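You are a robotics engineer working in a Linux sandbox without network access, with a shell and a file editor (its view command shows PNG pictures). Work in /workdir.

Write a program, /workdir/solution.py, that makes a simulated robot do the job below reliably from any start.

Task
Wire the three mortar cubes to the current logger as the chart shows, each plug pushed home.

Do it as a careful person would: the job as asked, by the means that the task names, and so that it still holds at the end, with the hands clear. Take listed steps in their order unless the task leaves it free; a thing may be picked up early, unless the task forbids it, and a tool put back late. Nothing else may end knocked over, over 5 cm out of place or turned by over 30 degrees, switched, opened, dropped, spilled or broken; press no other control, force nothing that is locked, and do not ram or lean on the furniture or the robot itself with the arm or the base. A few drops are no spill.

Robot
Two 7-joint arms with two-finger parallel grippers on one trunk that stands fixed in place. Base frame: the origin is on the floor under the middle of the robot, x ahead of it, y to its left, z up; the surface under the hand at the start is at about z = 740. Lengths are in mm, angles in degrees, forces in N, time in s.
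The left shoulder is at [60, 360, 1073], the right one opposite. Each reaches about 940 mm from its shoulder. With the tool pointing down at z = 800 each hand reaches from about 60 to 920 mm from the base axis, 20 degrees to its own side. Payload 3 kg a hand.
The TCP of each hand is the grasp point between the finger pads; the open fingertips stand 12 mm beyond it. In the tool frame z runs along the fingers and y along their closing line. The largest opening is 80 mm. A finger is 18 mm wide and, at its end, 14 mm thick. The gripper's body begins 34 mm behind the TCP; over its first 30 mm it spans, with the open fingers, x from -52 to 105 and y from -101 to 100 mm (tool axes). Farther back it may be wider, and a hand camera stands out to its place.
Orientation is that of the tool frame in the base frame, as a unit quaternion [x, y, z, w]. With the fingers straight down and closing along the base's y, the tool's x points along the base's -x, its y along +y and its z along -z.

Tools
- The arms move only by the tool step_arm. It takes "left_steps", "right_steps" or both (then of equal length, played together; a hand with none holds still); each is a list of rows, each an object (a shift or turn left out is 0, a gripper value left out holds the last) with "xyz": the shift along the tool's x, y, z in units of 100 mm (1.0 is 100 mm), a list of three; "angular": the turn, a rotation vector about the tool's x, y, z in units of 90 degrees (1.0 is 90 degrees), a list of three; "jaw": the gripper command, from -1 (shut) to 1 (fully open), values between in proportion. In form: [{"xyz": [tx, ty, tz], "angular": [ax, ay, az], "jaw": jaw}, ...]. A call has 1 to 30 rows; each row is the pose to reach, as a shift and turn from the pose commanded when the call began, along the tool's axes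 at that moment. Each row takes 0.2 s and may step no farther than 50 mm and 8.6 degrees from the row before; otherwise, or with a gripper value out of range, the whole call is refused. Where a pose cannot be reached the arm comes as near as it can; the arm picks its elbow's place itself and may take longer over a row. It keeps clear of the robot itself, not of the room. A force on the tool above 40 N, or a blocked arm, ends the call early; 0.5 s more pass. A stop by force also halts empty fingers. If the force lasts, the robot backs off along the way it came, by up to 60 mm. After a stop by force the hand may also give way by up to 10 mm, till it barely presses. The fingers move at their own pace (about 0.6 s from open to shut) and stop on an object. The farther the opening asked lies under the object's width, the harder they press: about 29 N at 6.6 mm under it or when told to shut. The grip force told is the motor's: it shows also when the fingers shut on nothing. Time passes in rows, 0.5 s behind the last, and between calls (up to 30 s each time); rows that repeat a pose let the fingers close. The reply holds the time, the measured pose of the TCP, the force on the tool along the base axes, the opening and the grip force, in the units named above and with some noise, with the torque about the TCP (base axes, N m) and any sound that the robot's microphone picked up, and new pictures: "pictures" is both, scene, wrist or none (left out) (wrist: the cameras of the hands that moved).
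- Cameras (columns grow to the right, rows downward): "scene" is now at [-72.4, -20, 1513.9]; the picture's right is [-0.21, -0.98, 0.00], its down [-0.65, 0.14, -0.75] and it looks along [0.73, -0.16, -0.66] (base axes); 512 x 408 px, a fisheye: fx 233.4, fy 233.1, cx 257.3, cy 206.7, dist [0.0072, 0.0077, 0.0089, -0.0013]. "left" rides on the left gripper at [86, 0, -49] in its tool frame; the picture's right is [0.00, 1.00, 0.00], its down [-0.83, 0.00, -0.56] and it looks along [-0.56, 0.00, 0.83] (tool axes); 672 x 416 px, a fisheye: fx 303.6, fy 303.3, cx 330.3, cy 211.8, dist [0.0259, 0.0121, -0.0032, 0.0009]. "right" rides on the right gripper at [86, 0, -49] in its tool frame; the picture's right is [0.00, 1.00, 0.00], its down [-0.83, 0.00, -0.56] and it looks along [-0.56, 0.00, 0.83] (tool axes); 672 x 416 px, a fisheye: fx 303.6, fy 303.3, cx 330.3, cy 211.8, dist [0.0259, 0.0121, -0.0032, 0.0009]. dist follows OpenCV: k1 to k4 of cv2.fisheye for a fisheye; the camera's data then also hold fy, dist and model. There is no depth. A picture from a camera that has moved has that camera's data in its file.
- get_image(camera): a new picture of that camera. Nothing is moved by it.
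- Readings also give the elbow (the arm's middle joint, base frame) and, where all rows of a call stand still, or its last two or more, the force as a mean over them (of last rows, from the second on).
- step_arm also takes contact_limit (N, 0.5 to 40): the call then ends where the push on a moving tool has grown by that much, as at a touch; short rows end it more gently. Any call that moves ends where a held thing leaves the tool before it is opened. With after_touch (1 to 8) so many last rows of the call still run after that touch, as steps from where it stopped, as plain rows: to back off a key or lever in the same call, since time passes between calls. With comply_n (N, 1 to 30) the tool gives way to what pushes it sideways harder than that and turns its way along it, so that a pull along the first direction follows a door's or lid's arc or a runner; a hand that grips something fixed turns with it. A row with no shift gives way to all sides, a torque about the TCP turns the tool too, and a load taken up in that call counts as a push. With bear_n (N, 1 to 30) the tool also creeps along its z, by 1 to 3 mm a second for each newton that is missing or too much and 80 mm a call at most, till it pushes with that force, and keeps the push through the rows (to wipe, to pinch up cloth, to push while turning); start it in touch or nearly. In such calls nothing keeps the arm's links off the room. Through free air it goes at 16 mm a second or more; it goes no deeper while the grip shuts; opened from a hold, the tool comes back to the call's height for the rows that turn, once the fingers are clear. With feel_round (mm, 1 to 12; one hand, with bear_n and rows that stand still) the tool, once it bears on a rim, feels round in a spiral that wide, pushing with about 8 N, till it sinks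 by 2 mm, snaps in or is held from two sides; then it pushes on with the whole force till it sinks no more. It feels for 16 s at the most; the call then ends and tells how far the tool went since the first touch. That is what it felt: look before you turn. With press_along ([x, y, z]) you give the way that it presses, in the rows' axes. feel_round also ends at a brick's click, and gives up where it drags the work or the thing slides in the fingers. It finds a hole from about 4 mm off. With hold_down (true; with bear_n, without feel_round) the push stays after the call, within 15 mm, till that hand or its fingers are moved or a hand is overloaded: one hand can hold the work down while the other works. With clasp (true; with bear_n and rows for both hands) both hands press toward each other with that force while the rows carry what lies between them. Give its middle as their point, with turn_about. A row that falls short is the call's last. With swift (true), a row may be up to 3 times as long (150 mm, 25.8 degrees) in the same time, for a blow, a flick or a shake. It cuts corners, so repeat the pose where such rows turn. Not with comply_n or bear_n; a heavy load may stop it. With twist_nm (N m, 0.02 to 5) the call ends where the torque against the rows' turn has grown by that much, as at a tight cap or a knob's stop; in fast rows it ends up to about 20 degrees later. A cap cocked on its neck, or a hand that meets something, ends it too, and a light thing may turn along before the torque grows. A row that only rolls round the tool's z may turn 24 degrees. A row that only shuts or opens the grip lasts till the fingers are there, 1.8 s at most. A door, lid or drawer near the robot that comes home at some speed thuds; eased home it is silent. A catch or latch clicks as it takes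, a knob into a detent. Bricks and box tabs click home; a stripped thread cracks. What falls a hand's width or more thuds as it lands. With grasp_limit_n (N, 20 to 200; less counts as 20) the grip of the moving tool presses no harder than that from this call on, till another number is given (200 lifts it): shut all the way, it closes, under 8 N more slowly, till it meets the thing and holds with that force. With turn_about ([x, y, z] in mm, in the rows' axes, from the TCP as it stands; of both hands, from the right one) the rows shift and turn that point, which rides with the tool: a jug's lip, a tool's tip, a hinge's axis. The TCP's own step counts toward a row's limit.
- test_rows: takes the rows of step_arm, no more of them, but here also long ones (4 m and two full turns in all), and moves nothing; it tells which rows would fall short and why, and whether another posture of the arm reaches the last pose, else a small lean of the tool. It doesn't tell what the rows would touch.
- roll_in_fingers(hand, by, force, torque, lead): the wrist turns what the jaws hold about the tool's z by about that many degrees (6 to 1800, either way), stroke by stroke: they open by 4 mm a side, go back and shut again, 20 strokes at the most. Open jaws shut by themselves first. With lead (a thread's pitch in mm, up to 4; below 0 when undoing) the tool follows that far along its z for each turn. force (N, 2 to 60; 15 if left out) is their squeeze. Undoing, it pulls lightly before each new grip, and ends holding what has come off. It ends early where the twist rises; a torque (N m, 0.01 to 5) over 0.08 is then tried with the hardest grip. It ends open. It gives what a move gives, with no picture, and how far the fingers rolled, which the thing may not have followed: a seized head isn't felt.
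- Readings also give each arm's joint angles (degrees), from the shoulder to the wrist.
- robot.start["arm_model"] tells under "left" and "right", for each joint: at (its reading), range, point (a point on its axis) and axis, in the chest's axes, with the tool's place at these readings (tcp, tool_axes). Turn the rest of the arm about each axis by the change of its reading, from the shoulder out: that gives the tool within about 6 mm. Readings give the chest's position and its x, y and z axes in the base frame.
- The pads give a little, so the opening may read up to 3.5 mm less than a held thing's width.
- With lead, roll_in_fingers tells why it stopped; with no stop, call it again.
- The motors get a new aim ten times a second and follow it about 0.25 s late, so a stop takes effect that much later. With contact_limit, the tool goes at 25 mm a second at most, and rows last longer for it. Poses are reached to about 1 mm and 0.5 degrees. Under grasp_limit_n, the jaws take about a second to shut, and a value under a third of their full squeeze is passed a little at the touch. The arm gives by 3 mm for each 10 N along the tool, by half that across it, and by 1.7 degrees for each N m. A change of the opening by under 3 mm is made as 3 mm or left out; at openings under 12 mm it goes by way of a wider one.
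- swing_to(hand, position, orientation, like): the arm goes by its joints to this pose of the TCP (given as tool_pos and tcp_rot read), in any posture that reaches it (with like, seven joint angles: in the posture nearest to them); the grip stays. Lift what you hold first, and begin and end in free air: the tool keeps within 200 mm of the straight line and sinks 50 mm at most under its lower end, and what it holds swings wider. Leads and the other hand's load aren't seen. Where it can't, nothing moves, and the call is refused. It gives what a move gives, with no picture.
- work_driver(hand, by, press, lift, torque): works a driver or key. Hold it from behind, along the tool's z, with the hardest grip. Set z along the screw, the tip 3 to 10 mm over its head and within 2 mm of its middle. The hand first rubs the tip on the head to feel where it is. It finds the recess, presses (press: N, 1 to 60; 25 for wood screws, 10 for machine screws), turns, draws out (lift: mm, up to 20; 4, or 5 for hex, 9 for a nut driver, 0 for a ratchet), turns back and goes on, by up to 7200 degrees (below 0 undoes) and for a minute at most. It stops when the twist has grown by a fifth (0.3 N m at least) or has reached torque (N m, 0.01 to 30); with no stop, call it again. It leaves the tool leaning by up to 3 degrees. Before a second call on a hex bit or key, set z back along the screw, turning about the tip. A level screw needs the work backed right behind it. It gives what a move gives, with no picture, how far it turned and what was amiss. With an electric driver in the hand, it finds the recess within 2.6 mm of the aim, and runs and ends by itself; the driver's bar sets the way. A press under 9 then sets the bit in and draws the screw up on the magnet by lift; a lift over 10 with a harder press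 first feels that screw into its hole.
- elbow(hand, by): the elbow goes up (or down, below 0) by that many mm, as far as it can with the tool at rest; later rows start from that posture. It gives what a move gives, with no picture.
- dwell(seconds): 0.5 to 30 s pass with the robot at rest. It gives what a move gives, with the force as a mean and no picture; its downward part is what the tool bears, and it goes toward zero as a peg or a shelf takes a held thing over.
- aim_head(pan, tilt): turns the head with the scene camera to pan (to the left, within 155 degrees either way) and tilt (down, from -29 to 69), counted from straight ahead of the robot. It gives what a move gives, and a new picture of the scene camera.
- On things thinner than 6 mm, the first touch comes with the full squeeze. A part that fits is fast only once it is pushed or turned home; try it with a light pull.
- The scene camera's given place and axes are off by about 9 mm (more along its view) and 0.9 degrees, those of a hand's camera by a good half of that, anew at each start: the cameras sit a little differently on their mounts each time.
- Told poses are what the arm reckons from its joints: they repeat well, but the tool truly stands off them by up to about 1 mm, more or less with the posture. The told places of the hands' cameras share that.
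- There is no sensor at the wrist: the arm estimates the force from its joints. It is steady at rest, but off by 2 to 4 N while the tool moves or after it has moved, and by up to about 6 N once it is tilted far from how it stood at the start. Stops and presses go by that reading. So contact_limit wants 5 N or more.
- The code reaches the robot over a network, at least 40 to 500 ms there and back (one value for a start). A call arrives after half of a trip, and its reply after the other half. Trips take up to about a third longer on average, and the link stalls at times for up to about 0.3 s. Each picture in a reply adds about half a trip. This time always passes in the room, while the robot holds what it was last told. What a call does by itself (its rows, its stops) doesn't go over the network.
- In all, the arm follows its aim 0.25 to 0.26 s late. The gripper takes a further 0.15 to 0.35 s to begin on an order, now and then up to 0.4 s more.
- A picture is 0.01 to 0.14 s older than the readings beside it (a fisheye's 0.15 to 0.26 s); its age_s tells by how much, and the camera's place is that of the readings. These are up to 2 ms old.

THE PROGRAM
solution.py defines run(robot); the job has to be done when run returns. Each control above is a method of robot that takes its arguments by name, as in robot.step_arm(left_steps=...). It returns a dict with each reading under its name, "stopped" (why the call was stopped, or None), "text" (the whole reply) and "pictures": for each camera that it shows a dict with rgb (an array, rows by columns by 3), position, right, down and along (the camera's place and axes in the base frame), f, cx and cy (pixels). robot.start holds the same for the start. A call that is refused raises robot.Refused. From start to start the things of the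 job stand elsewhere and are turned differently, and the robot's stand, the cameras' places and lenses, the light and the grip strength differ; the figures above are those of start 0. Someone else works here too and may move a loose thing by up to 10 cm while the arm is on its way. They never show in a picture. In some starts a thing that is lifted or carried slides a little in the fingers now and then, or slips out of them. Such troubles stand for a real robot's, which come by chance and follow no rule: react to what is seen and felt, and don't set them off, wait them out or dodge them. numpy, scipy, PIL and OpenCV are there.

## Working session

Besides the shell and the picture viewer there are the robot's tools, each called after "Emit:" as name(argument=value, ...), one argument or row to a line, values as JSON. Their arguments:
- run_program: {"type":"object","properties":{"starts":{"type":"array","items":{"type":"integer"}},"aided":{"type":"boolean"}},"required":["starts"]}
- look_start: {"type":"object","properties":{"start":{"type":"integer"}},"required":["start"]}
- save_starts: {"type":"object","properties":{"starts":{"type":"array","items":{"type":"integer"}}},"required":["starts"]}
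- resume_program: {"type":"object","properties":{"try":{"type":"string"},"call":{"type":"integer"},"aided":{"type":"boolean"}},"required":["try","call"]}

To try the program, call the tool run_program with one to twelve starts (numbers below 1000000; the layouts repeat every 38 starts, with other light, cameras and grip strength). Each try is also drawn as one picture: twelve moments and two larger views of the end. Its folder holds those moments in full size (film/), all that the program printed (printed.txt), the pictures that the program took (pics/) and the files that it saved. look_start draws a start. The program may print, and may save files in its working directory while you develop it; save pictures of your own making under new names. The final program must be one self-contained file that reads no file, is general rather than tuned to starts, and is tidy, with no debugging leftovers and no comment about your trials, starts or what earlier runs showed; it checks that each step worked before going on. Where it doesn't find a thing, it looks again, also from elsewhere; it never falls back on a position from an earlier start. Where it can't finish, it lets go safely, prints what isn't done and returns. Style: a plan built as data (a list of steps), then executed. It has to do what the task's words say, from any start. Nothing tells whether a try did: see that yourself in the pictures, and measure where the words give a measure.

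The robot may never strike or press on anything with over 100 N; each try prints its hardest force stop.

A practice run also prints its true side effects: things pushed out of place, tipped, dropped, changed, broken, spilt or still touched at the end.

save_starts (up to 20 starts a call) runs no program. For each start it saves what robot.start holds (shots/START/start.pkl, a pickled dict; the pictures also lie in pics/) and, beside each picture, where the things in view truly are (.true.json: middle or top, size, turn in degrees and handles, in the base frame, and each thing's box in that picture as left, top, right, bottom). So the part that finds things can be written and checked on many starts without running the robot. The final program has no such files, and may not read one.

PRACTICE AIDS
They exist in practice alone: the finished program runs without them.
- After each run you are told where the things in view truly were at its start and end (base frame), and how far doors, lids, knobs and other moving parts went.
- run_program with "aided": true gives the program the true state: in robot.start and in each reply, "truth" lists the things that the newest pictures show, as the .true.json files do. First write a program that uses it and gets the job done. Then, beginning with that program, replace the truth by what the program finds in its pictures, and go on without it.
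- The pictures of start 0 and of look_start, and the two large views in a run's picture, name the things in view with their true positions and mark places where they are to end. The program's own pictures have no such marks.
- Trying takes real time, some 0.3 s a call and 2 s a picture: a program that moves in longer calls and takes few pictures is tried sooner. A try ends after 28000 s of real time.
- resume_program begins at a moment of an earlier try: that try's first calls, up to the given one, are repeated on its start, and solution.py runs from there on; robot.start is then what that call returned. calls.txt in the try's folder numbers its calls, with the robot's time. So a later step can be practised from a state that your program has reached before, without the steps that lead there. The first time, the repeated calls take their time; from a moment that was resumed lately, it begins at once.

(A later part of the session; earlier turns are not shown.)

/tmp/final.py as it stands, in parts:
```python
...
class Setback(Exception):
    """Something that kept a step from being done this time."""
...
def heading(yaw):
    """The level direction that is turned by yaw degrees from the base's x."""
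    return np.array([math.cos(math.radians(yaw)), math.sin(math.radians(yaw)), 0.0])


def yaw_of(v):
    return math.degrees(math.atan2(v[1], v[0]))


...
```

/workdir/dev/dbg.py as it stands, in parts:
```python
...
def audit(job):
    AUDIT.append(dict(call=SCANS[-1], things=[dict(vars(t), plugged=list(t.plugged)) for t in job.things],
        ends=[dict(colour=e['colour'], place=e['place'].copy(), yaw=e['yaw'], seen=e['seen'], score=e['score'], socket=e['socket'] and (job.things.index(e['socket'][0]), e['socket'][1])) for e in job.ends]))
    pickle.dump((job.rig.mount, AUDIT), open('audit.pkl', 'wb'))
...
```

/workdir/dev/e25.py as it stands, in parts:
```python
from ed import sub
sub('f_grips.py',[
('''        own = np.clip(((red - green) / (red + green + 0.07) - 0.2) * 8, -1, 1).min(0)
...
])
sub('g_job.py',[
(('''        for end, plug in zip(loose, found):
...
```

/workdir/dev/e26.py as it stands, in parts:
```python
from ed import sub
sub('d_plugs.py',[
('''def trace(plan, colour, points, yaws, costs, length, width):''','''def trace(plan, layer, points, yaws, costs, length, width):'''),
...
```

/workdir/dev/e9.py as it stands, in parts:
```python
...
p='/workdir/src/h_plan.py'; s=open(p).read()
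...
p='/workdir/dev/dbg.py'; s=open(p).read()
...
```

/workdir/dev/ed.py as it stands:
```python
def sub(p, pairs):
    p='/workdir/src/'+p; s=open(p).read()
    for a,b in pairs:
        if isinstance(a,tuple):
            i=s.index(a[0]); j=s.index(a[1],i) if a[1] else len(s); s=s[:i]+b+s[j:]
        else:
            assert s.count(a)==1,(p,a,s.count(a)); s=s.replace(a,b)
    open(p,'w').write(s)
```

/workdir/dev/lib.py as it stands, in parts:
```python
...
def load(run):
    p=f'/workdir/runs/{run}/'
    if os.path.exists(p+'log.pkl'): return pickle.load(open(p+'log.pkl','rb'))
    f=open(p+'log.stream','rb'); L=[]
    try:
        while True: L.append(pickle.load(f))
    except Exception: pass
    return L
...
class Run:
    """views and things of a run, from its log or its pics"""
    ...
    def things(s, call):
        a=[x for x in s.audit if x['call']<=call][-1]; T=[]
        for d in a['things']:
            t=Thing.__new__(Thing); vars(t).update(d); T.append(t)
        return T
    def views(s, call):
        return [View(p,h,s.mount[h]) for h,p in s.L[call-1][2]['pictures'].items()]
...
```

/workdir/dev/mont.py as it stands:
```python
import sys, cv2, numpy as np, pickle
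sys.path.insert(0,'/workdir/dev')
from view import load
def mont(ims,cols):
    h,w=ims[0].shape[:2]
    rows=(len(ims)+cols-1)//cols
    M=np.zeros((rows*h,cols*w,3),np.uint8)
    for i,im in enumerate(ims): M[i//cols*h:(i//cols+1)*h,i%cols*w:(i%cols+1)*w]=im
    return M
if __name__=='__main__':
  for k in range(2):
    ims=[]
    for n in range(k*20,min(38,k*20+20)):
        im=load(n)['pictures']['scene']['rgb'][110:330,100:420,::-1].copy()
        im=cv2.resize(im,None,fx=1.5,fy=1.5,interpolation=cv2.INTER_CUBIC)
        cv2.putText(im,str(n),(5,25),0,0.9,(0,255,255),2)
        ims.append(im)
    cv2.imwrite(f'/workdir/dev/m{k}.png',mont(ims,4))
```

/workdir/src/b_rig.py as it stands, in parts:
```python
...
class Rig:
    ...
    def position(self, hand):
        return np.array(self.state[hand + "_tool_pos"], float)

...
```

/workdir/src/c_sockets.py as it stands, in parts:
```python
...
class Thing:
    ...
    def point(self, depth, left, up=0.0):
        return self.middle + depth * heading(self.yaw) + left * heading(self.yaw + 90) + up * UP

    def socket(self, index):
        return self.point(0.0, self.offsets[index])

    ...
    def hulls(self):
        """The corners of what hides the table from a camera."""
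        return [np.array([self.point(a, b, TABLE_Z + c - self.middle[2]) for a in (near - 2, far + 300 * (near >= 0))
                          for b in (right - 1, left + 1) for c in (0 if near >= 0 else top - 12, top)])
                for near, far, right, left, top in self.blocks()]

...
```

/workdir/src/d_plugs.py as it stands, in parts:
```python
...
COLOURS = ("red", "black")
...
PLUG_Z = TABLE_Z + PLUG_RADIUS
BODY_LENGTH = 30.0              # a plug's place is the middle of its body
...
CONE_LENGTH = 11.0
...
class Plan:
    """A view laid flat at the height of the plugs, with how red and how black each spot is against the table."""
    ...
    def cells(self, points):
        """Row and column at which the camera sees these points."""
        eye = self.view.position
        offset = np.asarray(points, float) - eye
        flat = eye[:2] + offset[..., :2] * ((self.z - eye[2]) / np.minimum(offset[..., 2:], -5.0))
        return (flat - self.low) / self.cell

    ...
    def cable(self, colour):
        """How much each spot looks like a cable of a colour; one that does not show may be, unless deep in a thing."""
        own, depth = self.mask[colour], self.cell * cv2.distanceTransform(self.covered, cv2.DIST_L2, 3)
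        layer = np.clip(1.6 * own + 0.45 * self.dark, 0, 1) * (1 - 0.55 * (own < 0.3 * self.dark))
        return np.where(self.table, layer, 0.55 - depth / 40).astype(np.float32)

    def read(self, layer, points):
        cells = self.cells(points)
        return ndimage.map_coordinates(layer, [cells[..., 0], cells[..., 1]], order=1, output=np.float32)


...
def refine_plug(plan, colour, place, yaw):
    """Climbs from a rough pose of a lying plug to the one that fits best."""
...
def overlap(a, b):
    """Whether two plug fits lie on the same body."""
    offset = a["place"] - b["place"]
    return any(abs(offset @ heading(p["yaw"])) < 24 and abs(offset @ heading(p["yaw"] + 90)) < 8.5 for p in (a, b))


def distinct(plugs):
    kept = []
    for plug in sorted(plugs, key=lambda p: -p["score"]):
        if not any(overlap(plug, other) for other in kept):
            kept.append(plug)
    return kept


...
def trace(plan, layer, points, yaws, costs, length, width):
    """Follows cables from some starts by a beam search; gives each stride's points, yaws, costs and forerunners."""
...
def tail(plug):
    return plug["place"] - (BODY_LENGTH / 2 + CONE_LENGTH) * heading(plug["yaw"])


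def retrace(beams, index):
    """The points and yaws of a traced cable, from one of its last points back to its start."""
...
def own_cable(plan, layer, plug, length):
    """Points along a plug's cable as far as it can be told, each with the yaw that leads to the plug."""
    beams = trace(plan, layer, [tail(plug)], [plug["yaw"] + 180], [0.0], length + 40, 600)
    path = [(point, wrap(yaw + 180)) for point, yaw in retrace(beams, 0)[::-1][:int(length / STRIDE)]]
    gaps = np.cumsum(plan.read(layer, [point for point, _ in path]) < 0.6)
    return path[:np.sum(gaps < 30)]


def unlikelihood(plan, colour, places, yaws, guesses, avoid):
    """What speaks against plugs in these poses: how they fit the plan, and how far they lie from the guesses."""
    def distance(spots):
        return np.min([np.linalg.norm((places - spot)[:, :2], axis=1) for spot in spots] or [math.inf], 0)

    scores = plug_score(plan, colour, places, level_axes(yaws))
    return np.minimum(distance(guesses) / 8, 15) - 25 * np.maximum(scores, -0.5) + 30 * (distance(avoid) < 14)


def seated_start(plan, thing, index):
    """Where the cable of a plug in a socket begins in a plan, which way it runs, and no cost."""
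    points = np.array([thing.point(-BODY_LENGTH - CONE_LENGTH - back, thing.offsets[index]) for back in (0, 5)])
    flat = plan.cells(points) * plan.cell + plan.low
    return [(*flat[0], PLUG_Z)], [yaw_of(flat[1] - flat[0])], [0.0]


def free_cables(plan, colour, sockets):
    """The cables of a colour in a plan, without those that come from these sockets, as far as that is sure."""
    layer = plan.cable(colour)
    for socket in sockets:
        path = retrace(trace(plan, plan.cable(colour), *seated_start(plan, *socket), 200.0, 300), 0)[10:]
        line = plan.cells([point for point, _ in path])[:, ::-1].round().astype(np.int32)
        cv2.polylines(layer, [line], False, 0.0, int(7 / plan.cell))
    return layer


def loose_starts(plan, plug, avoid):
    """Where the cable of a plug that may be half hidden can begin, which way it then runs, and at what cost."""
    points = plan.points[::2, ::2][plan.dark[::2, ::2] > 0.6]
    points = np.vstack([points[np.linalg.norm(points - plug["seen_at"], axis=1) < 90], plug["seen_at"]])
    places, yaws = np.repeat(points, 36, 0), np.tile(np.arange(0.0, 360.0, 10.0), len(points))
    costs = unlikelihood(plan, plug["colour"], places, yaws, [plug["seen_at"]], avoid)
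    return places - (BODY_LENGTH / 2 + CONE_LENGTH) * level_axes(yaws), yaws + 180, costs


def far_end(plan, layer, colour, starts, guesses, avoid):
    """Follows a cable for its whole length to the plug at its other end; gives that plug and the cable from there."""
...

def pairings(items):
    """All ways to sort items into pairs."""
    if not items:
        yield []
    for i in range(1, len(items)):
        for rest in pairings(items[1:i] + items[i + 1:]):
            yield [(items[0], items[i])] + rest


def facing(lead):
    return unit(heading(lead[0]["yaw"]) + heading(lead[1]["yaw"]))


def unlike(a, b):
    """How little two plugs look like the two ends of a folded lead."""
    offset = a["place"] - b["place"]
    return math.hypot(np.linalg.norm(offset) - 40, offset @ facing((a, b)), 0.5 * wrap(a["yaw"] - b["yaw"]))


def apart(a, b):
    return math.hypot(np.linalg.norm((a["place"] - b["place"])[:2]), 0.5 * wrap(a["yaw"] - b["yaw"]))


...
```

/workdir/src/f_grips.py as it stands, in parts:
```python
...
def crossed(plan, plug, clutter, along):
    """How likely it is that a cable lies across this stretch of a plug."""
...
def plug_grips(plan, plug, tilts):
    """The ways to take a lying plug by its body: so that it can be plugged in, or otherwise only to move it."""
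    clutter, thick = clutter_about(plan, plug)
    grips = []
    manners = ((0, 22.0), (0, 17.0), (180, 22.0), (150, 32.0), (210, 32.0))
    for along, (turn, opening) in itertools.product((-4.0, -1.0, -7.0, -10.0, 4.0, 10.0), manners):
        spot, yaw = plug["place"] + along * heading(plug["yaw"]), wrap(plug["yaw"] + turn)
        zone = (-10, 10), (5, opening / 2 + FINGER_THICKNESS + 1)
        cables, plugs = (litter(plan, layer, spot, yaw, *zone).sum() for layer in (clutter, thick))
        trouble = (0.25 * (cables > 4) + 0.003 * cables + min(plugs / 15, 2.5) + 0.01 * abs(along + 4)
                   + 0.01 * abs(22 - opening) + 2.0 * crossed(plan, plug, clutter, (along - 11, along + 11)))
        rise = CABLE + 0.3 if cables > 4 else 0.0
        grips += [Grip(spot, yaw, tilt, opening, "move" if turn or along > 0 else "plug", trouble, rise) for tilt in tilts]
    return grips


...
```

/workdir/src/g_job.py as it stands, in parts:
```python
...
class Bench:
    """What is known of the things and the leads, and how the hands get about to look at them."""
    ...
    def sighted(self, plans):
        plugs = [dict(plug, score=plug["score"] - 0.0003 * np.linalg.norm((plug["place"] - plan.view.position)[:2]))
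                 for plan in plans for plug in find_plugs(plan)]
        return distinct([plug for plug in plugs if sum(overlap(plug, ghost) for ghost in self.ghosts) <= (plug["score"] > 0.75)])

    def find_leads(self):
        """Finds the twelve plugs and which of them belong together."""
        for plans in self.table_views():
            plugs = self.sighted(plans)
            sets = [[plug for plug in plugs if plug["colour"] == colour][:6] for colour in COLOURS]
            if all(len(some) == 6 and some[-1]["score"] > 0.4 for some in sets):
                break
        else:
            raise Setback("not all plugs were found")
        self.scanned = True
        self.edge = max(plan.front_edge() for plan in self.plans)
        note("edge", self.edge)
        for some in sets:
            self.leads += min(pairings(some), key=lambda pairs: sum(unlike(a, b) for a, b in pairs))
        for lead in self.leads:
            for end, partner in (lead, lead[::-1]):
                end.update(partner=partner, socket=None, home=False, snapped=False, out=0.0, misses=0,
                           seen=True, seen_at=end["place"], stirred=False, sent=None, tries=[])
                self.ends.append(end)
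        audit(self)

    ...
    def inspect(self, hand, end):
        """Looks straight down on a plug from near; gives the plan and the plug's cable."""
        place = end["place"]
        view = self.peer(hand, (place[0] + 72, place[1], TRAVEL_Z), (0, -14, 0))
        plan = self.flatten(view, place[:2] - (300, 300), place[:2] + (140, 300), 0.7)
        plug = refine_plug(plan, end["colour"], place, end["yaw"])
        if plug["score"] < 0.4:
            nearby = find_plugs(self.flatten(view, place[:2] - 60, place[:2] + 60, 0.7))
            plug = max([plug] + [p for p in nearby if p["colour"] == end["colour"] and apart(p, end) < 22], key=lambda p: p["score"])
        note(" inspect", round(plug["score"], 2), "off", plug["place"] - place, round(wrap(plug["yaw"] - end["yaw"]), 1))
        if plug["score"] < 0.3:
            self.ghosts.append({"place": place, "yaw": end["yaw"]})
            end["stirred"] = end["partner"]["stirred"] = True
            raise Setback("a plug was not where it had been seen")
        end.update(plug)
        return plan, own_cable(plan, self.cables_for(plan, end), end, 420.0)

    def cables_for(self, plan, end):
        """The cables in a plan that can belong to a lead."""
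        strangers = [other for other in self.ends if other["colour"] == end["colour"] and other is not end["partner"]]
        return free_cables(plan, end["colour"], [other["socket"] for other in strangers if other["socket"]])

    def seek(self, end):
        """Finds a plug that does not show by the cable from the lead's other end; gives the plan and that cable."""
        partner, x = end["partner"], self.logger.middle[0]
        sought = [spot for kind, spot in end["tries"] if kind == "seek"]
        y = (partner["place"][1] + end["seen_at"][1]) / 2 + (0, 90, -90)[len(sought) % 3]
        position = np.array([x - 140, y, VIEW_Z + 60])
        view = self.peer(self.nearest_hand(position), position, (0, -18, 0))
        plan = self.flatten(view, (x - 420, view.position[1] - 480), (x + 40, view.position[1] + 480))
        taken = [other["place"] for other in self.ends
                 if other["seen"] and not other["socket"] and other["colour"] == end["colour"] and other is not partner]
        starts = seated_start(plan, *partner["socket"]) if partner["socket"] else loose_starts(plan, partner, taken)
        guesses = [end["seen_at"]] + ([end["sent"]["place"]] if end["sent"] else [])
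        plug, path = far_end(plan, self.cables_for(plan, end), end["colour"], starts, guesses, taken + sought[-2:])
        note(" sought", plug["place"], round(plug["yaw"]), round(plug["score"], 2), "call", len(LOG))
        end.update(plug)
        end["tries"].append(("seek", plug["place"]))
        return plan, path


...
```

```bash
cd /workdir/dev && cat seekcases.py; python3 - <<'EOF'
from lib import *
L=load('026_start45'); 
for t in L[303][2]['truth']: print({k:t[k] for k in t if k in('name','centre')})
EOF
```

```text
# collects the logged seeks: view, things, ends, truth
from lib import *
import re
cases=[]
for run in '023_start44 023_start47 023_start59 017_start11 017_start12 017_start2 017_start4'.split():
    try: R=Run(run)
    except Exception as e: print(run,e); continue
    edge=None; idx=None
    for l in open(f'/workdir/runs/{run}/notes.txt'):
        w=l.split()
        if w and w[0]=='edge': edge=float(w[1])
        if w and w[0]=='plug': idx=int(w[2])
        if w and w[0]=='sought':
            c=int(w[-1]); a=[x for x in R.audit if x['call']<=c][-1]
            truth=[t for t in R.L[c-1][2].get('truth',[]) if 'plug' in t['name']]
            # the last pose at which each end was seen
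            last={}
            for x in R.audit:
                if x['call']<=c:
                    for i,e in enumerate(x['ends']):
                        if e['seen']: last[i]=e
            (h,p),=R.L[c-1][2]['pictures'].items()
            cases.append(dict(run=run,call=c,idx=idx,edge=edge,ends=a['ends'],last=last,things=a['things'],pic=p,hand=h,mount=R.mount[h],truth=truth,line=l.strip()))
            print(run,c,idx,l.strip()[:60],len(truth))
pickle.dump(cases,open('seekcases.pkl','wb'))
{'name': 'red lead', 'centre': [502.0, 194.0, 742.0]}
{'name': 'red plug', 'centre': [525.0, 2.0, 746.0]}
{'name': 'red plug', 'centre': [564.0, 11.0, 746.0]}
{'name': 'black lead', 'centre': [674.0, 183.0, 742.0]}
{'name': 'black plug', 'centre': [606.0, 2.0, 746.0]}
{'name': 'black plug', 'centre': [623.0, -1.0, 746.0]}
{'name': 'red lead', 'centre': [665.0, -51.0, 754.0]}
{'name': 'red plug', 'centre': [805.0, -151.0, 780.0]}
{'name': 'red plug', 'centre': [677.0, -35.0, 746.0]}
{'name': 'black lead', 'centre': [665.0, -140.0, 756.0]}
{'name': 'black plug', 'centre': [805.0, -7.0, 780.0]}
{'name': 'black plug', 'centre': [802.0, -336.0, 800.0]}
{'name': 'red lead', 'centre': [640.0, -411.0, 742.0]}
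{'name': 'red plug', 'centre': [606.0, -220.0, 746.0]}
{'name': 'red plug', 'centre': [636.0, -218.0, 746.0]}
{'name': 'black lead', 'centre': [724.0, -324.0, 742.0]}
```

```bash
cd /workdir/dev && python3 - <<'EOF'
from ed import sub
sub('d_plugs.py',[
('+ 30 * (distance(avoid) < 14)','+ 100 * (distance(avoid) < 20)'),
(('def free_cables(','def loose_starts('),'''def cable_start(plan, end):
    """Where the cable of a plug, seated or lying, begins in a plan, which way it runs, and no cost."""
    if not end["socket"]:
        return [tail(end)], [end["yaw"] + 180], [0.0]
    thing, index = end["socket"]
    points = np.array([thing.point(-BODY_LENGTH - CONE_LENGTH - back, thing.offsets[index]) for back in (0, 5)])
    flat = plan.cells(points) * plan.cell + plan.low
    return [(*flat[0], PLUG_Z)], [yaw_of(flat[1] - flat[0])], [0.0]


def free_cables(plan, colour, strangers):
    """The cables of a colour in a plan, without those that come from these other plugs, as far as that is sure."""
    cables = plan.cable(colour)
    layer = cables.copy()
    for end in strangers:
        path = retrace(trace(plan, cables, *cable_start(plan, end), 200.0, 300), 0)[10:]
        line = plan.cells([point for point, _ in path])[:, ::-1].round().astype(np.int32)
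        cv2.polylines(layer, [line], False, 0.0, int(7 / plan.cell))
    return layer


'''),
(('def seated_start(','def cable_start('),''),
('''    beams = trace(plan, layer, [tail(plug)], [plug["yaw"] + 180], [0.0], length + 40, 600)''','''    beams = trace(plan, layer, *cable_start(plan, plug), length + 40, 600)'''),
(('def pairings(','def facing('),''),
('def apart(a, b):','''def folded_leads(plans, plugs):
    """The three leads that plugs of one colour make up; a plug that lies under a cable is sought beside its partner."""
    def misfit(lead):
        return unlike(*lead) / 120 - lead[0]["score"] - lead[1]["score"]

    beside = [refine_plug(plan, plug["colour"], plug["place"] + side * heading(plug["yaw"] + 90), plug["yaw"])
              for plan in plans for plug in plugs[:6] for side in (-40, 40)]
    beside = distinct([guess for guess in beside if guess["score"] > -0.2 and not any(overlap(guess, plug) for plug in plugs)])
    leads = sorted(itertools.combinations(plugs + beside, 2), key=misfit)[:24]
    options = [some for some in itertools.combinations(leads, 3) if len({id(plug) for lead in some for plug in lead}) == 6]
    return list(min(options, key=lambda some: sum(map(misfit, some)), default=[]))


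def apart(a, b):'''),
])
sub('g_job.py',[
(('''            sets = [[plug for plug in plugs if plug["colour"] == colour][:6]''','''        self.scanned = True
        self.edge'''),'''            leads = [lead for colour in COLOURS for lead in folded_leads(plans, [plug for plug in plugs if plug["colour"] == colour])]
            if len(leads) == 6 and all(plug["score"] > 0.4 for lead in leads for plug in lead):
                break
        if len(leads) < 6 or any(min(a["score"], b["score"]) < 0.4 and unlike(a, b) > 30 for a, b in leads):
            raise Setback("not all plugs were found")
'''),
('''        self.scanned = True
        self.edge =''','''        self.leads, self.scanned = leads, True
        self.edge ='''),
('''        for some in sets:
            self.leads += min(pairings(some), key=lambda pairs: sum(unlike(a, b) for a, b in pairs))
''',''),
('''        if plug["score"] < 0.3:
            self.ghosts''','''        if plug["score"] < 0.1:
            self.ghosts'''),
(('''    def cables_for(self, plan, end):''','''    def seek(self'''),'''    def strangers(self, end):
        """The plugs of the other leads of a colour whose places are known."""
        return [other for other in self.ends if other["colour"] == end["colour"] and other is not end
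                and other is not end["partner"] and (other["socket"] or other["seen"])]

'''),
('own_cable(plan, self.cables_for(plan, end), end, 420.0)','own_cable(plan, free_cables(plan, end["colour"], self.strangers(end)), end, 420.0)'),
('''        taken = [other["place"] for other in self.ends
                 if other["seen"] and not other["socket"] and other["colour"] == end["colour"] and other is not partner]
        starts = seated_start(plan, *partner["socket"]) if''','''        cables = free_cables(plan, end["colour"], self.strangers(end))
        taken = [other["place"] for other in self.strangers(end)]
        starts = cable_start(plan, partner) if'''),
('far_end(plan, self.cables_for(plan, end), end["colour"]','far_end(plan, cables, end["colour"]'),
])
sub('f_grips.py',[('''min(plugs / 15, 2.5) + 0.01 * abs(along + 4)
                   + 0.01 * abs(22 - opening) + 2.0 * crossed(plan, plug, clutter, (along - 11, along + 11)))''','''min(plugs / 15, 3.5) + 0.01 * abs(along + 4)
                   + 0.01 * abs(22 - opening) + 2.0 * crossed(plan, plug, clutter, (along - 11, along + 11))
                   + 7.0 * max(0.62 - plug["score"], 0.0))''')])
EOF
cat > seek2.py <<'EOF'
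# replays the logged seeks against the truth of the same lead
from lib import *
import re
MODE=os.environ.get('MODE','new'); res=[]; ims=[]
for run in sys.argv[1:]:
    txt=open(f'/workdir/runs/{run}/notes.txt').read()
    if 'sought' not in txt: continue
    R=Run(run)
    for m in re.finditer(r'plug (\w+) (\d+) .*\n sought \[\s*(\S+)\s+(\S+).* call (\d+)',txt):
        c,i,col=int(m[5]),int(m[2]),m[1]
        if run=='026_start45' and c>310: break
        a=[x for x in R.audit if x['call']<=c][-1]; T=R.things(c); last={}
        for x in R.audit:
            if x['call']<=c:
                for j,e in enumerate(x['ends']):
                    if e['seen']: last[j]=e
        E=[dict(e,socket=e['socket'] and (T[e['socket'][0]],e['socket'][1]),seen_at=last[j]['place']) for j,e in enumerate(a['ends'])]
        for e in E:
            if e['socket']: e['place']=e['socket'][0].socket(e['socket'][1])
        tr=R.L[c-1][2]['truth']; p=E[i^1]; pp=p['place'] if p['socket'] else p['seen_at']
        pairs=[(tr[k+u]['centre'],tr[k+3-u]['centre']) for k in range(len(tr)-2) if tr[k]['name']==col+' lead' and 'plug' in tr[k+1]['name'] and 'plug' in tr[k+2]['name'] for u in (1,2)]
        pairs=[q for q in pairs if np.linalg.norm((q[0]-pp)[:2])<35]
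        if not pairs: continue
        goal=np.array(min(pairs,key=lambda q:np.linalg.norm((q[0]-pp)[:2]))[1])
        v=R.views(c)[0]; x=T[0].middle[0]; plan=Plan(v,(x-420,v.position[1]-480),(x+40,v.position[1]+480),[h for t in T for h in t.hulls()])
        S=[e for j,e in enumerate(E) if j not in(i,i^1) and e['colour']==col and (e['socket'] or e['seen'])]
        taken=[e['place'] for e in S]
        starts=cable_start(plan,p) if p['socket'] else loose_starts(plan,p,taken)
        errs=[np.linalg.norm(np.array([float(m[3]),float(m[4])])-goal[:2])]
        for SS in ([e for e in S if e['socket']],S):
            plug,path=far_end(plan,free_cables(plan,col,SS),col,starts,[E[i]['seen_at']],taken); errs.append(np.linalg.norm((plug['place']-goal)[:2]))
        print(run,c,col,i,'seated' if p['socket'] else 'loose','goal',goal,'moved',round(np.linalg.norm((goal-E[i]['seen_at'])[:2])),'err run/seated/all',np.round(errs),flush=True)
EOF
python3 seek2.py $(cd ../runs; ls -d 02[346]_*)
```

```text
023_start44 248 black 8 loose goal [468. -77. 746.] moved 50 err run/seated/all [402.  25.  25.]
023_start44 256 black 8 loose goal [468. -77. 746.] moved 50 err run/seated/all [522.  24.  21.]
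023_start44 276 black 8 loose goal [468. -77. 746.] moved 50 err run/seated/all [231. 439. 444.]
023_start44 298 black 8 loose goal [468. -77. 746.] moved 50 err run/seated/all [249.  22.  22.]
023_start44 316 black 8 loose goal [468. -77. 746.] moved 50 err run/seated/all [296.  28.  28.]
023_start44 340 black 8 loose goal [468. -77. 746.] moved 50 err run/seated/all [655.  23.  23.]
023_start44 353 black 8 loose goal [468. -77. 746.] moved 50 err run/seated/all [21. 25. 25.]
023_start47 78 black 9 seated goal [353. -20. 726.] moved 43 err run/seated/all [16. 17. 16.]
023_start47 562 red 4 seated goal [681.  68. 746.] moved 9 err run/seated/all [299.  10.  10.]
023_start47 608 red 4 seated goal [681.  68. 746.] moved 273 err run/seated/all [10. 10. 10.]
023_start47 626 red 4 seated goal [681.  68. 746.] moved 273 err run/seated/all [298.  11.  11.]
023_start47 653 red 4 seated goal [681.  68. 746.] moved 273 err run/seated/all [39. 38. 38.]
023_start47 671 red 4 seated goal [681.  68. 746.] moved 273 err run/seated/all [9. 9. 9.]
023_start58 674 red 1 loose goal [692. 202. 800.] moved 284 err run/seated/all [90. 52. 52.]
024_start23 633 black 7 seated goal [574.  88. 746.] moved 9 err run/seated/all [10. 10. 10.]
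024_start24 613 black 10 loose goal [511.  41. 746.] moved 20 err run/seated/all [9. 9. 9.]
024_start24 743 black 11 seated goal [511. -11. 746.] moved 133 err run/seated/all [8. 8. 8.]
024_start26 607 red 0 seated goal [ 686. -241.  746.] moved 13 err run/seated/all [502. 502. 502.]
024_start26 632 red 0 seated goal [ 676. -242.  746.] moved 4 err run/seated/all [11. 11. 11.]
024_start26 665 red 0 seated goal [ 676. -242.  746.] moved 7 err run/seated/all [7. 7. 7.]
026_start40 760 red 1 seated goal [411. 101. 744.] moved 59 err run/seated/all [229. 229. 229.]
026_start40 783 red 1 seated goal [ 633.  243. 1018.] moved 249 err run/seated/all [297. 297. 297.]
026_start45 304 red 5 seated goal [677. -35. 746.] moved 11 err run/seated/all [201. 163. 163.]
```

```bash
cd /workdir/dev && cat > t52.py <<'EOF'
from lib import *
for run in sys.argv[1:]:
    R=Run(run); a=R.audit[0]; T=R.things(a['call']); x=T[0].middle[0]
    c=[c for c in range(9,a['call']+1) if len(R.L[c-1][2].get('pictures',{}))==2 and R.L[c-1][2]['left_tool_pos'][2]>990][0]
    plans=[Plan(v,(x-390,v.position[1]-330),(x+40,v.position[1]+330),[h for t in T for h in t.hulls()]) for v in R.views(c)]
    b=Bench.__new__(Bench); b.ghosts=[]; plugs=b.sighted(plans); t0=time.time()
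    s=''
    for drop in (False,True):
        leads=[l for col in COLOURS for l in folded_leads(plans,[p for p in plugs if p['colour']==col][:5 if drop else 99])]
        ids=[[int(np.argmin([apart(p,e) for e in a['ends']])) for p in l] for l in leads]
        worst=max(min(apart(p,e) for e in a['ends']) for l in leads for p in l)
        s+=f" | n{len(leads)} {'ok' if all(i^1==j for i,j in ids) else 'WRONG'} worst {worst:.0f} minscore {min(p['score'] for l in leads for p in l):.2f} unlike {max(unlike(*l) for l in leads):.0f}"
    print(run,len(plugs),s,round(time.time()-t0,1),flush=True)
EOF
python3 t52.py $(cd ../runs; ls -d 02[346]_*)
```

```text
023_start39 12  | n6 ok worst 0 minscore 0.77 unlike 22 | n6 ok worst 14 minscore 0.29 unlike 11 0.3
023_start41 12  | n6 ok worst 0 minscore 0.81 unlike 10 | n6 ok worst 3 minscore 0.43 unlike 7 0.3
023_start43 12  | n6 ok worst 0 minscore 0.68 unlike 1 | n6 ok worst 0 minscore 0.71 unlike 1 0.3
023_start44 12  | n6 ok worst 0 minscore 0.79 unlike 31 | n3 ok worst 0 minscore 0.81 unlike 6 0.3
023_start46 12  | n6 ok worst 0 minscore 0.76 unlike 41 | n6 ok worst 0 minscore 0.77 unlike 41 0.3
023_start47 12  | n6 ok worst 0 minscore 0.79 unlike 12 | n6 ok worst 0 minscore 0.82 unlike 12 0.3
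023_start48 12  | n6 ok worst 0 minscore 0.75 unlike 1 | n6 ok worst 0 minscore 0.78 unlike 1 0.3
023_start54 12  | n6 ok worst 0 minscore 0.79 unlike 7 | n6 ok worst 0 minscore 0.80 unlike 7 0.3
023_start55 13  | n6 ok worst 0 minscore 0.71 unlike 13 | n6 ok worst 0 minscore 0.74 unlike 13 0.3
023_start56 12  | n6 ok worst 0 minscore 0.75 unlike 13 | n3 ok worst 0 minscore 0.86 unlike 9 0.3
023_start58 12  | n6 ok worst 0 minscore 0.79 unlike 12 | n6 ok worst 0 minscore 0.81 unlike 12 0.3
023_start59 12  | n6 ok worst 0 minscore 0.76 unlike 9 | n6 ok worst 0 minscore 0.82 unlike 9 0.3
024_start22 13  | n6 ok worst 0 minscore 0.78 unlike 7 | n6 ok worst 0 minscore 0.80 unlike 7 0.3
024_start23 12  | n6 ok worst 0 minscore 0.49 unlike 16 | n3 ok worst 0 minscore 0.79 unlike 0 0.3
024_start24 12  | n6 ok worst 0 minscore 0.70 unlike 2 | n6 ok worst 0 minscore 0.71 unlike 2 0.3
024_start25 13  | n6 ok worst 0 minscore 0.62 unlike 9 | n6 ok worst 0 minscore 0.66 unlike 9 0.3
024_start26 12  | n6 ok worst 0 minscore 0.78 unlike 15 | n6 ok worst 0 minscore 0.80 unlike 15 0.2
024_start27 11  | n3 ok worst 2 minscore 0.80 unlike 9 | n3 ok worst 5 minscore 0.78 unlike 6 0.2
024_start28 12  | n6 ok worst 0 minscore 0.78 unlike 15 | n6 ok worst 0 minscore 0.80 unlike 15 0.3
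024_start29 12  | n6 ok worst 0 minscore 0.72 unlike 13 | n6 ok worst 0 minscore 0.76 unlike 13 0.2
024_start30 13  | n6 ok worst 0 minscore 0.82 unlike 12 | n6 ok worst 0 minscore 0.85 unlike 12 0.2
024_start31 12  | n6 ok worst 0 minscore 0.79 unlike 3 | n6 ok worst 0 minscore 0.80 unlike 3 0.3
024_start32 12  | n6 ok worst 0 minscore 0.81 unlike 9 | n6 ok worst 0 minscore 0.84 unlike 9 0.3
024_start33 12  | n6 ok worst 0 minscore 0.82 unlike 9 | n6 ok worst 0 minscore 0.83 unlike 9 0.2
026_start34 12  | n6 ok worst 0 minscore 0.78 unlike 8 | n6 ok worst 0 minscore 0.79 unlike 7 0.2
026_start35 12  | n6 ok worst 0 minscore 0.80 unlike 5 | n6 ok worst 0 minscore 0.81 unlike 5 0.3
026_start36 12  | n6 ok worst 0 minscore 0.73 unlike 5 | n6 ok worst 0 minscore 0.76 unlike 5 0.3
026_start37 12  | n6 ok worst 2 minscore 0.30 unlike 17 | n6 ok worst 2 minscore 0.49 unlike 17 0.3
026_start38 12  | n6 ok worst 0 minscore 0.79 unlike 1 | n6 ok worst 0 minscore 0.79 unlike 1 0.2
026_start40 12  | n6 ok worst 0 minscore 0.82 unlike 13 | n6 ok worst 0 minscore 0.82 unlike 13 0.3
026_start42 12  | n6 ok worst 0 minscore 0.78 unlike 14 | n6 ok worst 0 minscore 0.81 unlike 14 0.3
026_start45 12  | n6 ok worst 0 minscore 0.80 unlike 7 | n6 ok worst 4 minscore 0.47 unlike 4 0.3
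026_start49 12  | n6 ok worst 0 minscore 0.75 unlike 3 | n6 ok worst 0 minscore 0.79 unlike 3 0.2
026_start61 12  | n6 ok worst 0 minscore 0.69 unlike 16 | n3 ok worst 0 minscore 0.80 unlike 1 0.3
026_start62 12  | n6 ok worst 0 minscore 0.64 unlike 1 | n6 ok worst 0 minscore 0.66 unlike 1 0.3
026_start64 12  | n6 ok worst 0 minscore 0.70 unlike 16 | n6 ok worst 0 minscore 0.74 unlike 16 0.3
```

```bash
cd /workdir && cp -r src old/src_027pre && wc -l src/*.py && ls runs | tail -20 && cat build.sh && cat dev/strip.py
```

```text
   120 src/a_head.py
   199 src/b_rig.py
   268 src/c_sockets.py
   317 src/d_plugs.py
    83 src/e_chart.py
   164 src/f_grips.py
   737 src/g_job.py
    87 src/h_plan.py
  1975 total
024_start30
024_start31
024_start32
024_start33
025_start22
025_start25
025_start30
025_start33
026_start34
026_start35
026_start36
026_start37
026_start38
026_start40
026_start42
026_start45
026_start49
026_start61
026_start62
026_start64
#!/bin/sh
cd /workdir && cat src/*.py dev/dbg.py > solution.py && python3 -m py_compile solution.py
# builds the final program: python3 strip.py OUT
import glob,re,sys,ast
lines=[l for f in sorted(glob.glob('/workdir/src/*.py')) for l in open(f)]
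kept=[l for l in lines if not re.match(r'\s*(note|audit|audit_call|pickle\.dump)\(',l) and '# DBG' not in l]
s=''.join(kept); open(sys.argv[1],'w').write(s)
tree=ast.parse(s)
for word in ('note','LOG','audit','pickle','traceback','sys'): assert not re.search(r'\b'+word+r'\b[(.)]',s),word
import builtins
top=set(dir(builtins))
for n in tree.body:
    if isinstance(n,(ast.FunctionDef,ast.ClassDef)): top.add(n.name)
    elif isinstance(n,(ast.Import,ast.ImportFrom)): top|={a.asname or a.name for a in n.names}
    else: top|={x.id for x in ast.walk(n) if isinstance(x,ast.Name) and isinstance(x.ctx,ast.Store)}
funcs=[f for n in tree.body for f in ([n] if isinstance(n,ast.FunctionDef) else n.body if isinstance(n,ast.ClassDef) else []) if isinstance(f,ast.FunctionDef)]
for f in funcs:
    st={x.id for x in ast.walk(f) if isinstance(x,ast.Name) and isinstance(x.ctx,ast.Store)}|{x.arg for x in ast.walk(f) if isinstance(x,ast.arg)}|{x.name for x in ast.walk(f) if isinstance(x,(ast.FunctionDef,ast.ExceptHandler)) and x is not f and x.name}
    ld={x.id for x in ast.walk(f) if isinstance(x,ast.Name) and isinstance(x.ctx,ast.Load)}
    if st-ld-{'_','self'}: print('unused',f.name,st-ld-{'_','self'})
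    if ld-st-top: print('undefined',f.name,ld-st-top)
for name in top-set(dir(builtins))|{f.name for f in funcs}:
    if len(re.findall(r'\b'+name+r'\b',s))<2 and not name.startswith('__'): print('never used',name)
print(len(kept),'lines; longest',max(map(len,kept)))
```

```bash
cd /workdir && cat src/a_head.py src/b_rig.py
```

```text
import collections
import contextlib
import functools
import itertools
import math

import cv2
import numpy as np
from scipy import ndimage, optimize
from scipy.spatial.transform import Rotation

HANDS = ("left", "right")
SIDE = {"left": 1.0, "right": -1.0}
TABLE_Z = 740.0
UP = np.array([0.0, 0.0, 1.0])


class Setback(Exception):
    """Something that kept a step from being done this time."""


# ---------------------------------------------------------------- geometry

def unit(v):
    v = np.asarray(v, float)
    return v / np.maximum(np.linalg.norm(v, axis=-1, keepdims=True), 1e-9)


def heading(yaw):
    """The level direction that is turned by yaw degrees from the base's x."""
    return np.array([math.cos(math.radians(yaw)), math.sin(math.radians(yaw)), 0.0])


def yaw_of(v):
    return math.degrees(math.atan2(v[1], v[0]))


def wrap(angle):
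    return (angle + 180.0) % 360.0 - 180.0


def tool_axes(yaw=0.0, tilt=0.0, roll=0.0):
    """Fingers down, facing along yaw with the camera behind; tilt puts the fingertips ahead."""
    return Rotation.from_euler("ZYX", [yaw, -tilt, roll], degrees=True).as_matrix() @ np.diag([-1.0, 1.0, -1.0])


def angles_of(axes):
    yaw, pitch, roll = Rotation.from_matrix(axes @ np.diag([-1.0, 1.0, -1.0])).as_euler("ZYX", degrees=True)
    return np.array([yaw, -pitch, roll])


class View:
    """A fisheye picture with its camera; mount is the correction of the camera's seat (mm, radians)."""

    def __init__(self, data, hand=None, mount=None):
        self.hand = hand
        self.rgb = np.ascontiguousarray(data["rgb"])
        u, _, v = np.linalg.svd(np.array([data["right"], data["down"], data["along"]], float).T)
        self.told = (np.array(data["position"], float), u @ v)
        self.f = np.array([data["f"], data["fy"]], float)
        self.c = np.array([data["cx"], data["cy"]], float)
        self.k = np.array(data["dist"], float)
        self.seat(np.zeros(6) if mount is None else mount)

    def seat(self, mount):
        position, axes = self.told
        self.position = position + axes @ mount[:3]
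        self.axes = axes @ Rotation.from_rotvec(mount[3:]).as_matrix()

    def rings(self):
        return find_rings(self)

    def _stretch(self, angle):
        a = angle * angle
        return 1 + a * (self.k[0] + a * (self.k[1] + a * (self.k[2] + a * self.k[3])))

    def project(self, points):
        q = (np.asarray(points, float) - self.position) @ self.axes
        radius = np.maximum(np.hypot(q[..., 0], q[..., 1]), 1e-9)
        angle = np.arctan2(radius, q[..., 2])
        return q[..., :2] * (angle * self._stretch(angle) / radius)[..., None] * self.f + self.c

    def ray(self, pixels):
        m = (np.asarray(pixels, float) - self.c) / self.f
        bent = np.maximum(np.linalg.norm(m, axis=-1), 1e-9)
        angle = bent
        for _ in range(8):
            angle = bent / self._stretch(angle)
        return np.concatenate([m * (np.sin(angle) / bent)[..., None], np.cos(angle)[..., None]], -1) @ self.axes.T

    def meet(self, pixels, point, normal):
        """Where the pixels' rays meet a plane."""
        rays = self.ray(pixels)
        return self.position + rays * (((point - self.position) @ normal) / (rays @ normal))[..., None]

    def inside(self, pixels, margin=2.0):
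        height, width = self.rgb.shape[:2]
        x, y = pixels[..., 0], pixels[..., 1]
        in_circle = np.hypot(x - self.c[0], y - self.c[1]) < 0.5 * width - 12.0
        return in_circle & (x > margin) & (y > margin) & (x < width - 1 - margin) & (y < height - 1 - margin)

    def behind_fingers(self, points):
        """Whether points lie in the part of the picture that the hand's own fingers can cover."""
        pixels = self.project(points) - self.c
        aside = np.abs(pixels[..., 0])
        return (pixels[..., 1] > 78.0 + 1.4 * np.maximum(aside - 190.0, 0.0))

    def sample(self, points):
        """The colours seen at a 2-D array of points, and which of the points are in the picture."""
        pixels = self.project(points).astype(np.float32)
        colours = cv2.remap(self.rgb.astype(np.float32), pixels[..., 0], pixels[..., 1], cv2.INTER_LINEAR,
                            borderMode=cv2.BORDER_REPLICATE)
        return colours, self.inside(pixels)


def grid(origin, row_step, column_step, rows, columns):
    return (np.asarray(origin, float) + np.arange(rows)[:, None, None] * np.asarray(row_step, float)
            + np.arange(columns)[None, :, None] * np.asarray(column_step, float))


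# ---------------------------------------------------------------- motion

REACH = 711.0                   # from the shoulder to the wrist, a little short of stretched
WRIST_BACK, WRIST_ASIDE = 207.0, 88.0       # the wrist's place behind the TCP and off the tool's axis
WRIST_MIDDLE = -45.0            # of the last joint's range
WRIST_EASY = 150.0              # how far it turns from there without help from the elbow


class Rig:
    """The robot with its latest readings; poses are (position, (yaw, tilt, roll)) in the base frame."""

    def __init__(self, robot):
        self.robot = robot
        self.state = robot.start
        self.mount = {hand: np.zeros(6) for hand in HANDS}
        self.shoulder = {hand: np.add(robot.start["chest position"], robot.start["arm_model"][hand]["point"][1])
                         for hand in HANDS}
        self.aim = {hand: (self.position(hand), self.axes(hand)) for hand in HANDS}
        self.snaps = 0

    def call(self, name, **arguments):
        reply = getattr(self.robot, name)(**arguments)
        if "left_tool_pos" in reply:
            self.state = reply
        self.snaps += "snap" in str(reply.get("heard"))
        return reply

    def position(self, hand):
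        return np.array(self.state[hand + "_tool_pos"], float)

    def axes(self, hand):
        return Rotation.from_quat(self.state[hand + "_tcp_rot"]).as_matrix()

    def bearing(self, hand, position):
        return yaw_of(position - self.shoulder[hand])

    def angles(self, hand):
        """The commanded yaw, tilt and roll, with the yaw counted as far round as the wrist has turned."""
        position, axes = self.aim[hand]
        angles = angles_of(axes)
        turned = self.bearing(hand, position) + SIDE[hand] * self.state[hand + "_joint angles"][6]
        angles[0] = turned + wrap(angles[0] - turned)
        return angles

    def wrist_yaw(self, hand, position, yaw):
        """The count of a yaw that lies nearest to the wrist's range."""
        middle = self.bearing(hand, position) + SIDE[hand] * WRIST_MIDDLE
        return middle + wrap(yaw - middle)

    def strain(self, hand, position, yaw):
        """By how many degrees the elbow has to help the wrist to this yaw."""
        return max(abs(wrap(yaw - self.bearing(hand, position) - SIDE[hand] * WRIST_MIDDLE)) - WRIST_EASY, 0.0)

    def spare_reach(self, hand, position, angles):
        along = tool_axes(*angles)[:, 2]
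        arm = position - WRIST_BACK * along - self.shoulder[hand]
        wrist = arm - WRIST_ASIDE * unit(arm - (arm @ along) * along)
        return REACH - np.linalg.norm(wrist) - 2.0 * self.strain(hand, position, angles[0])

    def within_reach(self, hand, position, angles):
        """The position, drawn toward the shoulder as far as is needed."""
        short = max(10.0 - self.spare_reach(hand, position, angles), 0.0)
        return position - short * heading(self.bearing(hand, position))

    def width(self, hand):
        return float(self.state[hand + "_gripper_width"])

    def force(self, hand):
        return np.array(self.state[hand + "_contact_force"], float)

    def _poses(self, paths, step):
        """Poses a row apart along the hands' paths, leg by leg together; what is None stays as it was."""
        now = {hand: (self.aim[hand][0], self.angles(hand)) for hand in paths}
        poses = {hand: [] for hand in paths}
        for leg in itertools.zip_longest(*paths.values(), fillvalue=(None, None)):
            goals = {hand: [old if new is None else np.asarray(new, float) for old, new in zip(now[hand], goal)]
                     for hand, goal in zip(paths, leg)}
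            count = max(max(1, math.ceil(np.linalg.norm(goals[hand][0] - now[hand][0]) / step),
                            math.ceil(np.linalg.norm(goals[hand][1] - now[hand][1]) / 7.5)) for hand in paths)
            for hand, share in itertools.product(paths, np.arange(1, count + 1) / count):
                position, angles = (old + share * (new - old) for old, new in zip(now[hand], goals[hand]))
                poses[hand].append((position, tool_axes(*angles)))
            now = goals
        return poses

    def _rows(self, hand, poses, opening):
        position, axes = self.aim[hand]
        rows = [{"xyz": ((goal - position) @ axes / 100.0).tolist(),
                 "angular": (Rotation.from_matrix(axes.T @ turned).as_rotvec(degrees=True) / 90.0).tolist()}
                for goal, turned in poses]
        return rows if opening is None else [dict(row, jaw=opening / 40.0 - 1.0) for row in rows]

    def _follow(self, hand, pose, lost):
        """Keeps track of the commanded pose, which rows count from, leaning on the measured one."""
        position, axes = pose
        share = 1.0 if lost else 0.3 if np.linalg.norm(self.force(hand)) < 5.0 else 0.0
        if share and np.linalg.norm(self.position(hand) - position) > 3.0:
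            share = 1.0
        slip = Rotation.from_matrix(axes.T @ self.axes(hand)).as_rotvec()
        self.aim[hand] = (position + share * (self.position(hand) - position),
                          axes @ Rotation.from_rotvec(share * slip).as_matrix())

    def go(self, paths, step=42.0, opening=None, rest=0, look=False, **options):
        """Moves one or both hands along their paths, then rests for some rows; gives the last reply.

        A move that feels its way may end early; any other has to arrive."""
        poses = self._poses(paths, step)
        count = max(map(len, poses.values())) + rest + (1 if look else 0)
        poses = {hand: some + some[-1:] * (count - len(some)) for hand, some in poses.items()}
        turning = any(turn is not None for path in paths.values() for _, turn in path)
        size = 22 if turning else 30
        at_rest = {hand: self.force(hand) for hand in paths}
        limit = options.pop("contact_limit", None)
        for first in range(0, count, size):
            if limit:
                borne = max(np.linalg.norm(self.force(hand) - at_rest[hand]) for hand in paths)
                options["contact_limit"] = max(limit - float(borne), 5.0)
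            part = {hand: some[first:first + size] for hand, some in poses.items()}
            rows = {hand + "_steps": self._rows(hand, some, opening) for hand, some in part.items()}
            pictures = "wrist" if look and first + size >= count else "none"
            reply = self.call("step_arm", pictures=pictures, **rows, **options)
            short = "out of reach" in reply["text"]
            ended = reply["stopped"] or short and any(np.linalg.norm(self.position(hand) - some[-1][0]) > 7.0
                                                      for hand, some in part.items())
            for hand, some in part.items():
                self._follow(hand, some[-1], lost=reply["stopped"] or short or "bear_n" in options)
            if ended and not (reply["stopped"] and options):
                raise Setback(reply["stopped"] or "a place was out of reach")
            if ended:
                break
        return reply

    def swing(self, hand, position, angles):
        """Goes through free air by the joints, which puts the elbow into the arm's upright plane."""
        first, axes = -SIDE[hand] * self.bearing(hand, position), tool_axes(*angles)
        like = [first, 0.0, 0.0, 120.0, 0.0, 60.0, first + SIDE[hand] * self.wrist_yaw(hand, position, angles[0])]
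        try:
            reply = self.call("swing_to", hand=hand, position=[float(value) for value in position],
                              orientation=Rotation.from_matrix(axes).as_quat().tolist(), like=like)
            self._follow(hand, (np.array(position, float), axes), lost=reply["stopped"])
        except self.robot.Refused:
            note(" swing refused", hand, position, sys.exc_info()[1])
            self.move(hand, position, angles)

    def haul(self, hand, position, angles=None, limit=5.0):
        """Moves slowly, ready to stop; goes on after a passing tug, and gives False where it is held again."""
        stops = []
        while self.move(hand, position, angles, step=18.0, contact_limit=limit)["stopped"]:
            here = self.position(hand)
            note("  tug", here, self.force(hand), "to", np.array(position), "call", len(LOG))
            if len(stops) > 8 or sum(np.linalg.norm(here - stop) < 15.0 for stop in stops) > 1:
                return False
            stops.append(here)
        return True

    def lower(self, hand, position, angles=None, **options):
        """Comes down among the things slowly enough to stop at a touch."""
        reply = self.move(hand, position, angles, step=18.0, contact_limit=12.0, **options)
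        if reply["stopped"]:
            raise Setback("something was in a hand's way")
        return reply

    def move(self, hand, position=None, angles=None, **options):
        return self.go({hand: [(position, angles)]}, **options)

    def shift(self, hand, by, **options):
        return self.move(hand, self.aim[hand][0] + by, **options)

    def jaws(self, hand, opening):
        """Opens or shuts in small steps, since fingers at their full pace strike hard on what they wedge."""
        for _ in range(3):
            low, high = sorted((self.width(hand), opening))
            stages = sorted((width for width in range(5, 36, 3) if low + 3 <= width <= high - 3), reverse=opening == low)
            rows = [{"jaw": width / 40.0 - 1.0} for width in stages + [opening] for _ in range(2)]
            stopped = self.call("step_arm", pictures="none", **{hand + "_steps": rows})["stopped"]
            self._follow(hand, self.aim[hand], lost=stopped)
            if not stopped:
                return
            note("  jaws stopped", stopped, self.width(hand))
            if "force" in stopped and opening == low:
                break
        raise Setback(stopped)

    def press(self, hand, along, force, rows, **options):
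        """Lets the tool creep along a direction till it bears with that force."""
        along = (unit(along) @ self.aim[hand][1]).tolist()
        return self.move(hand, rest=rows - 1, bear_n=force, press_along=along, **options)

    def view(self, hand, reply=None):
        if reply is None or hand not in reply["pictures"]:
            reply = self.call("get_image", camera=hand)
        return View(reply["pictures"][hand], hand, self.mount[hand])

    def look(self, poses, **options):
        """Brings hands to their poses and gives their cameras' views."""
        reply = self.go({hand: [pose] for hand, pose in poses.items()}, look=True, **options)
        return [self.view(hand, reply) for hand in poses]
```

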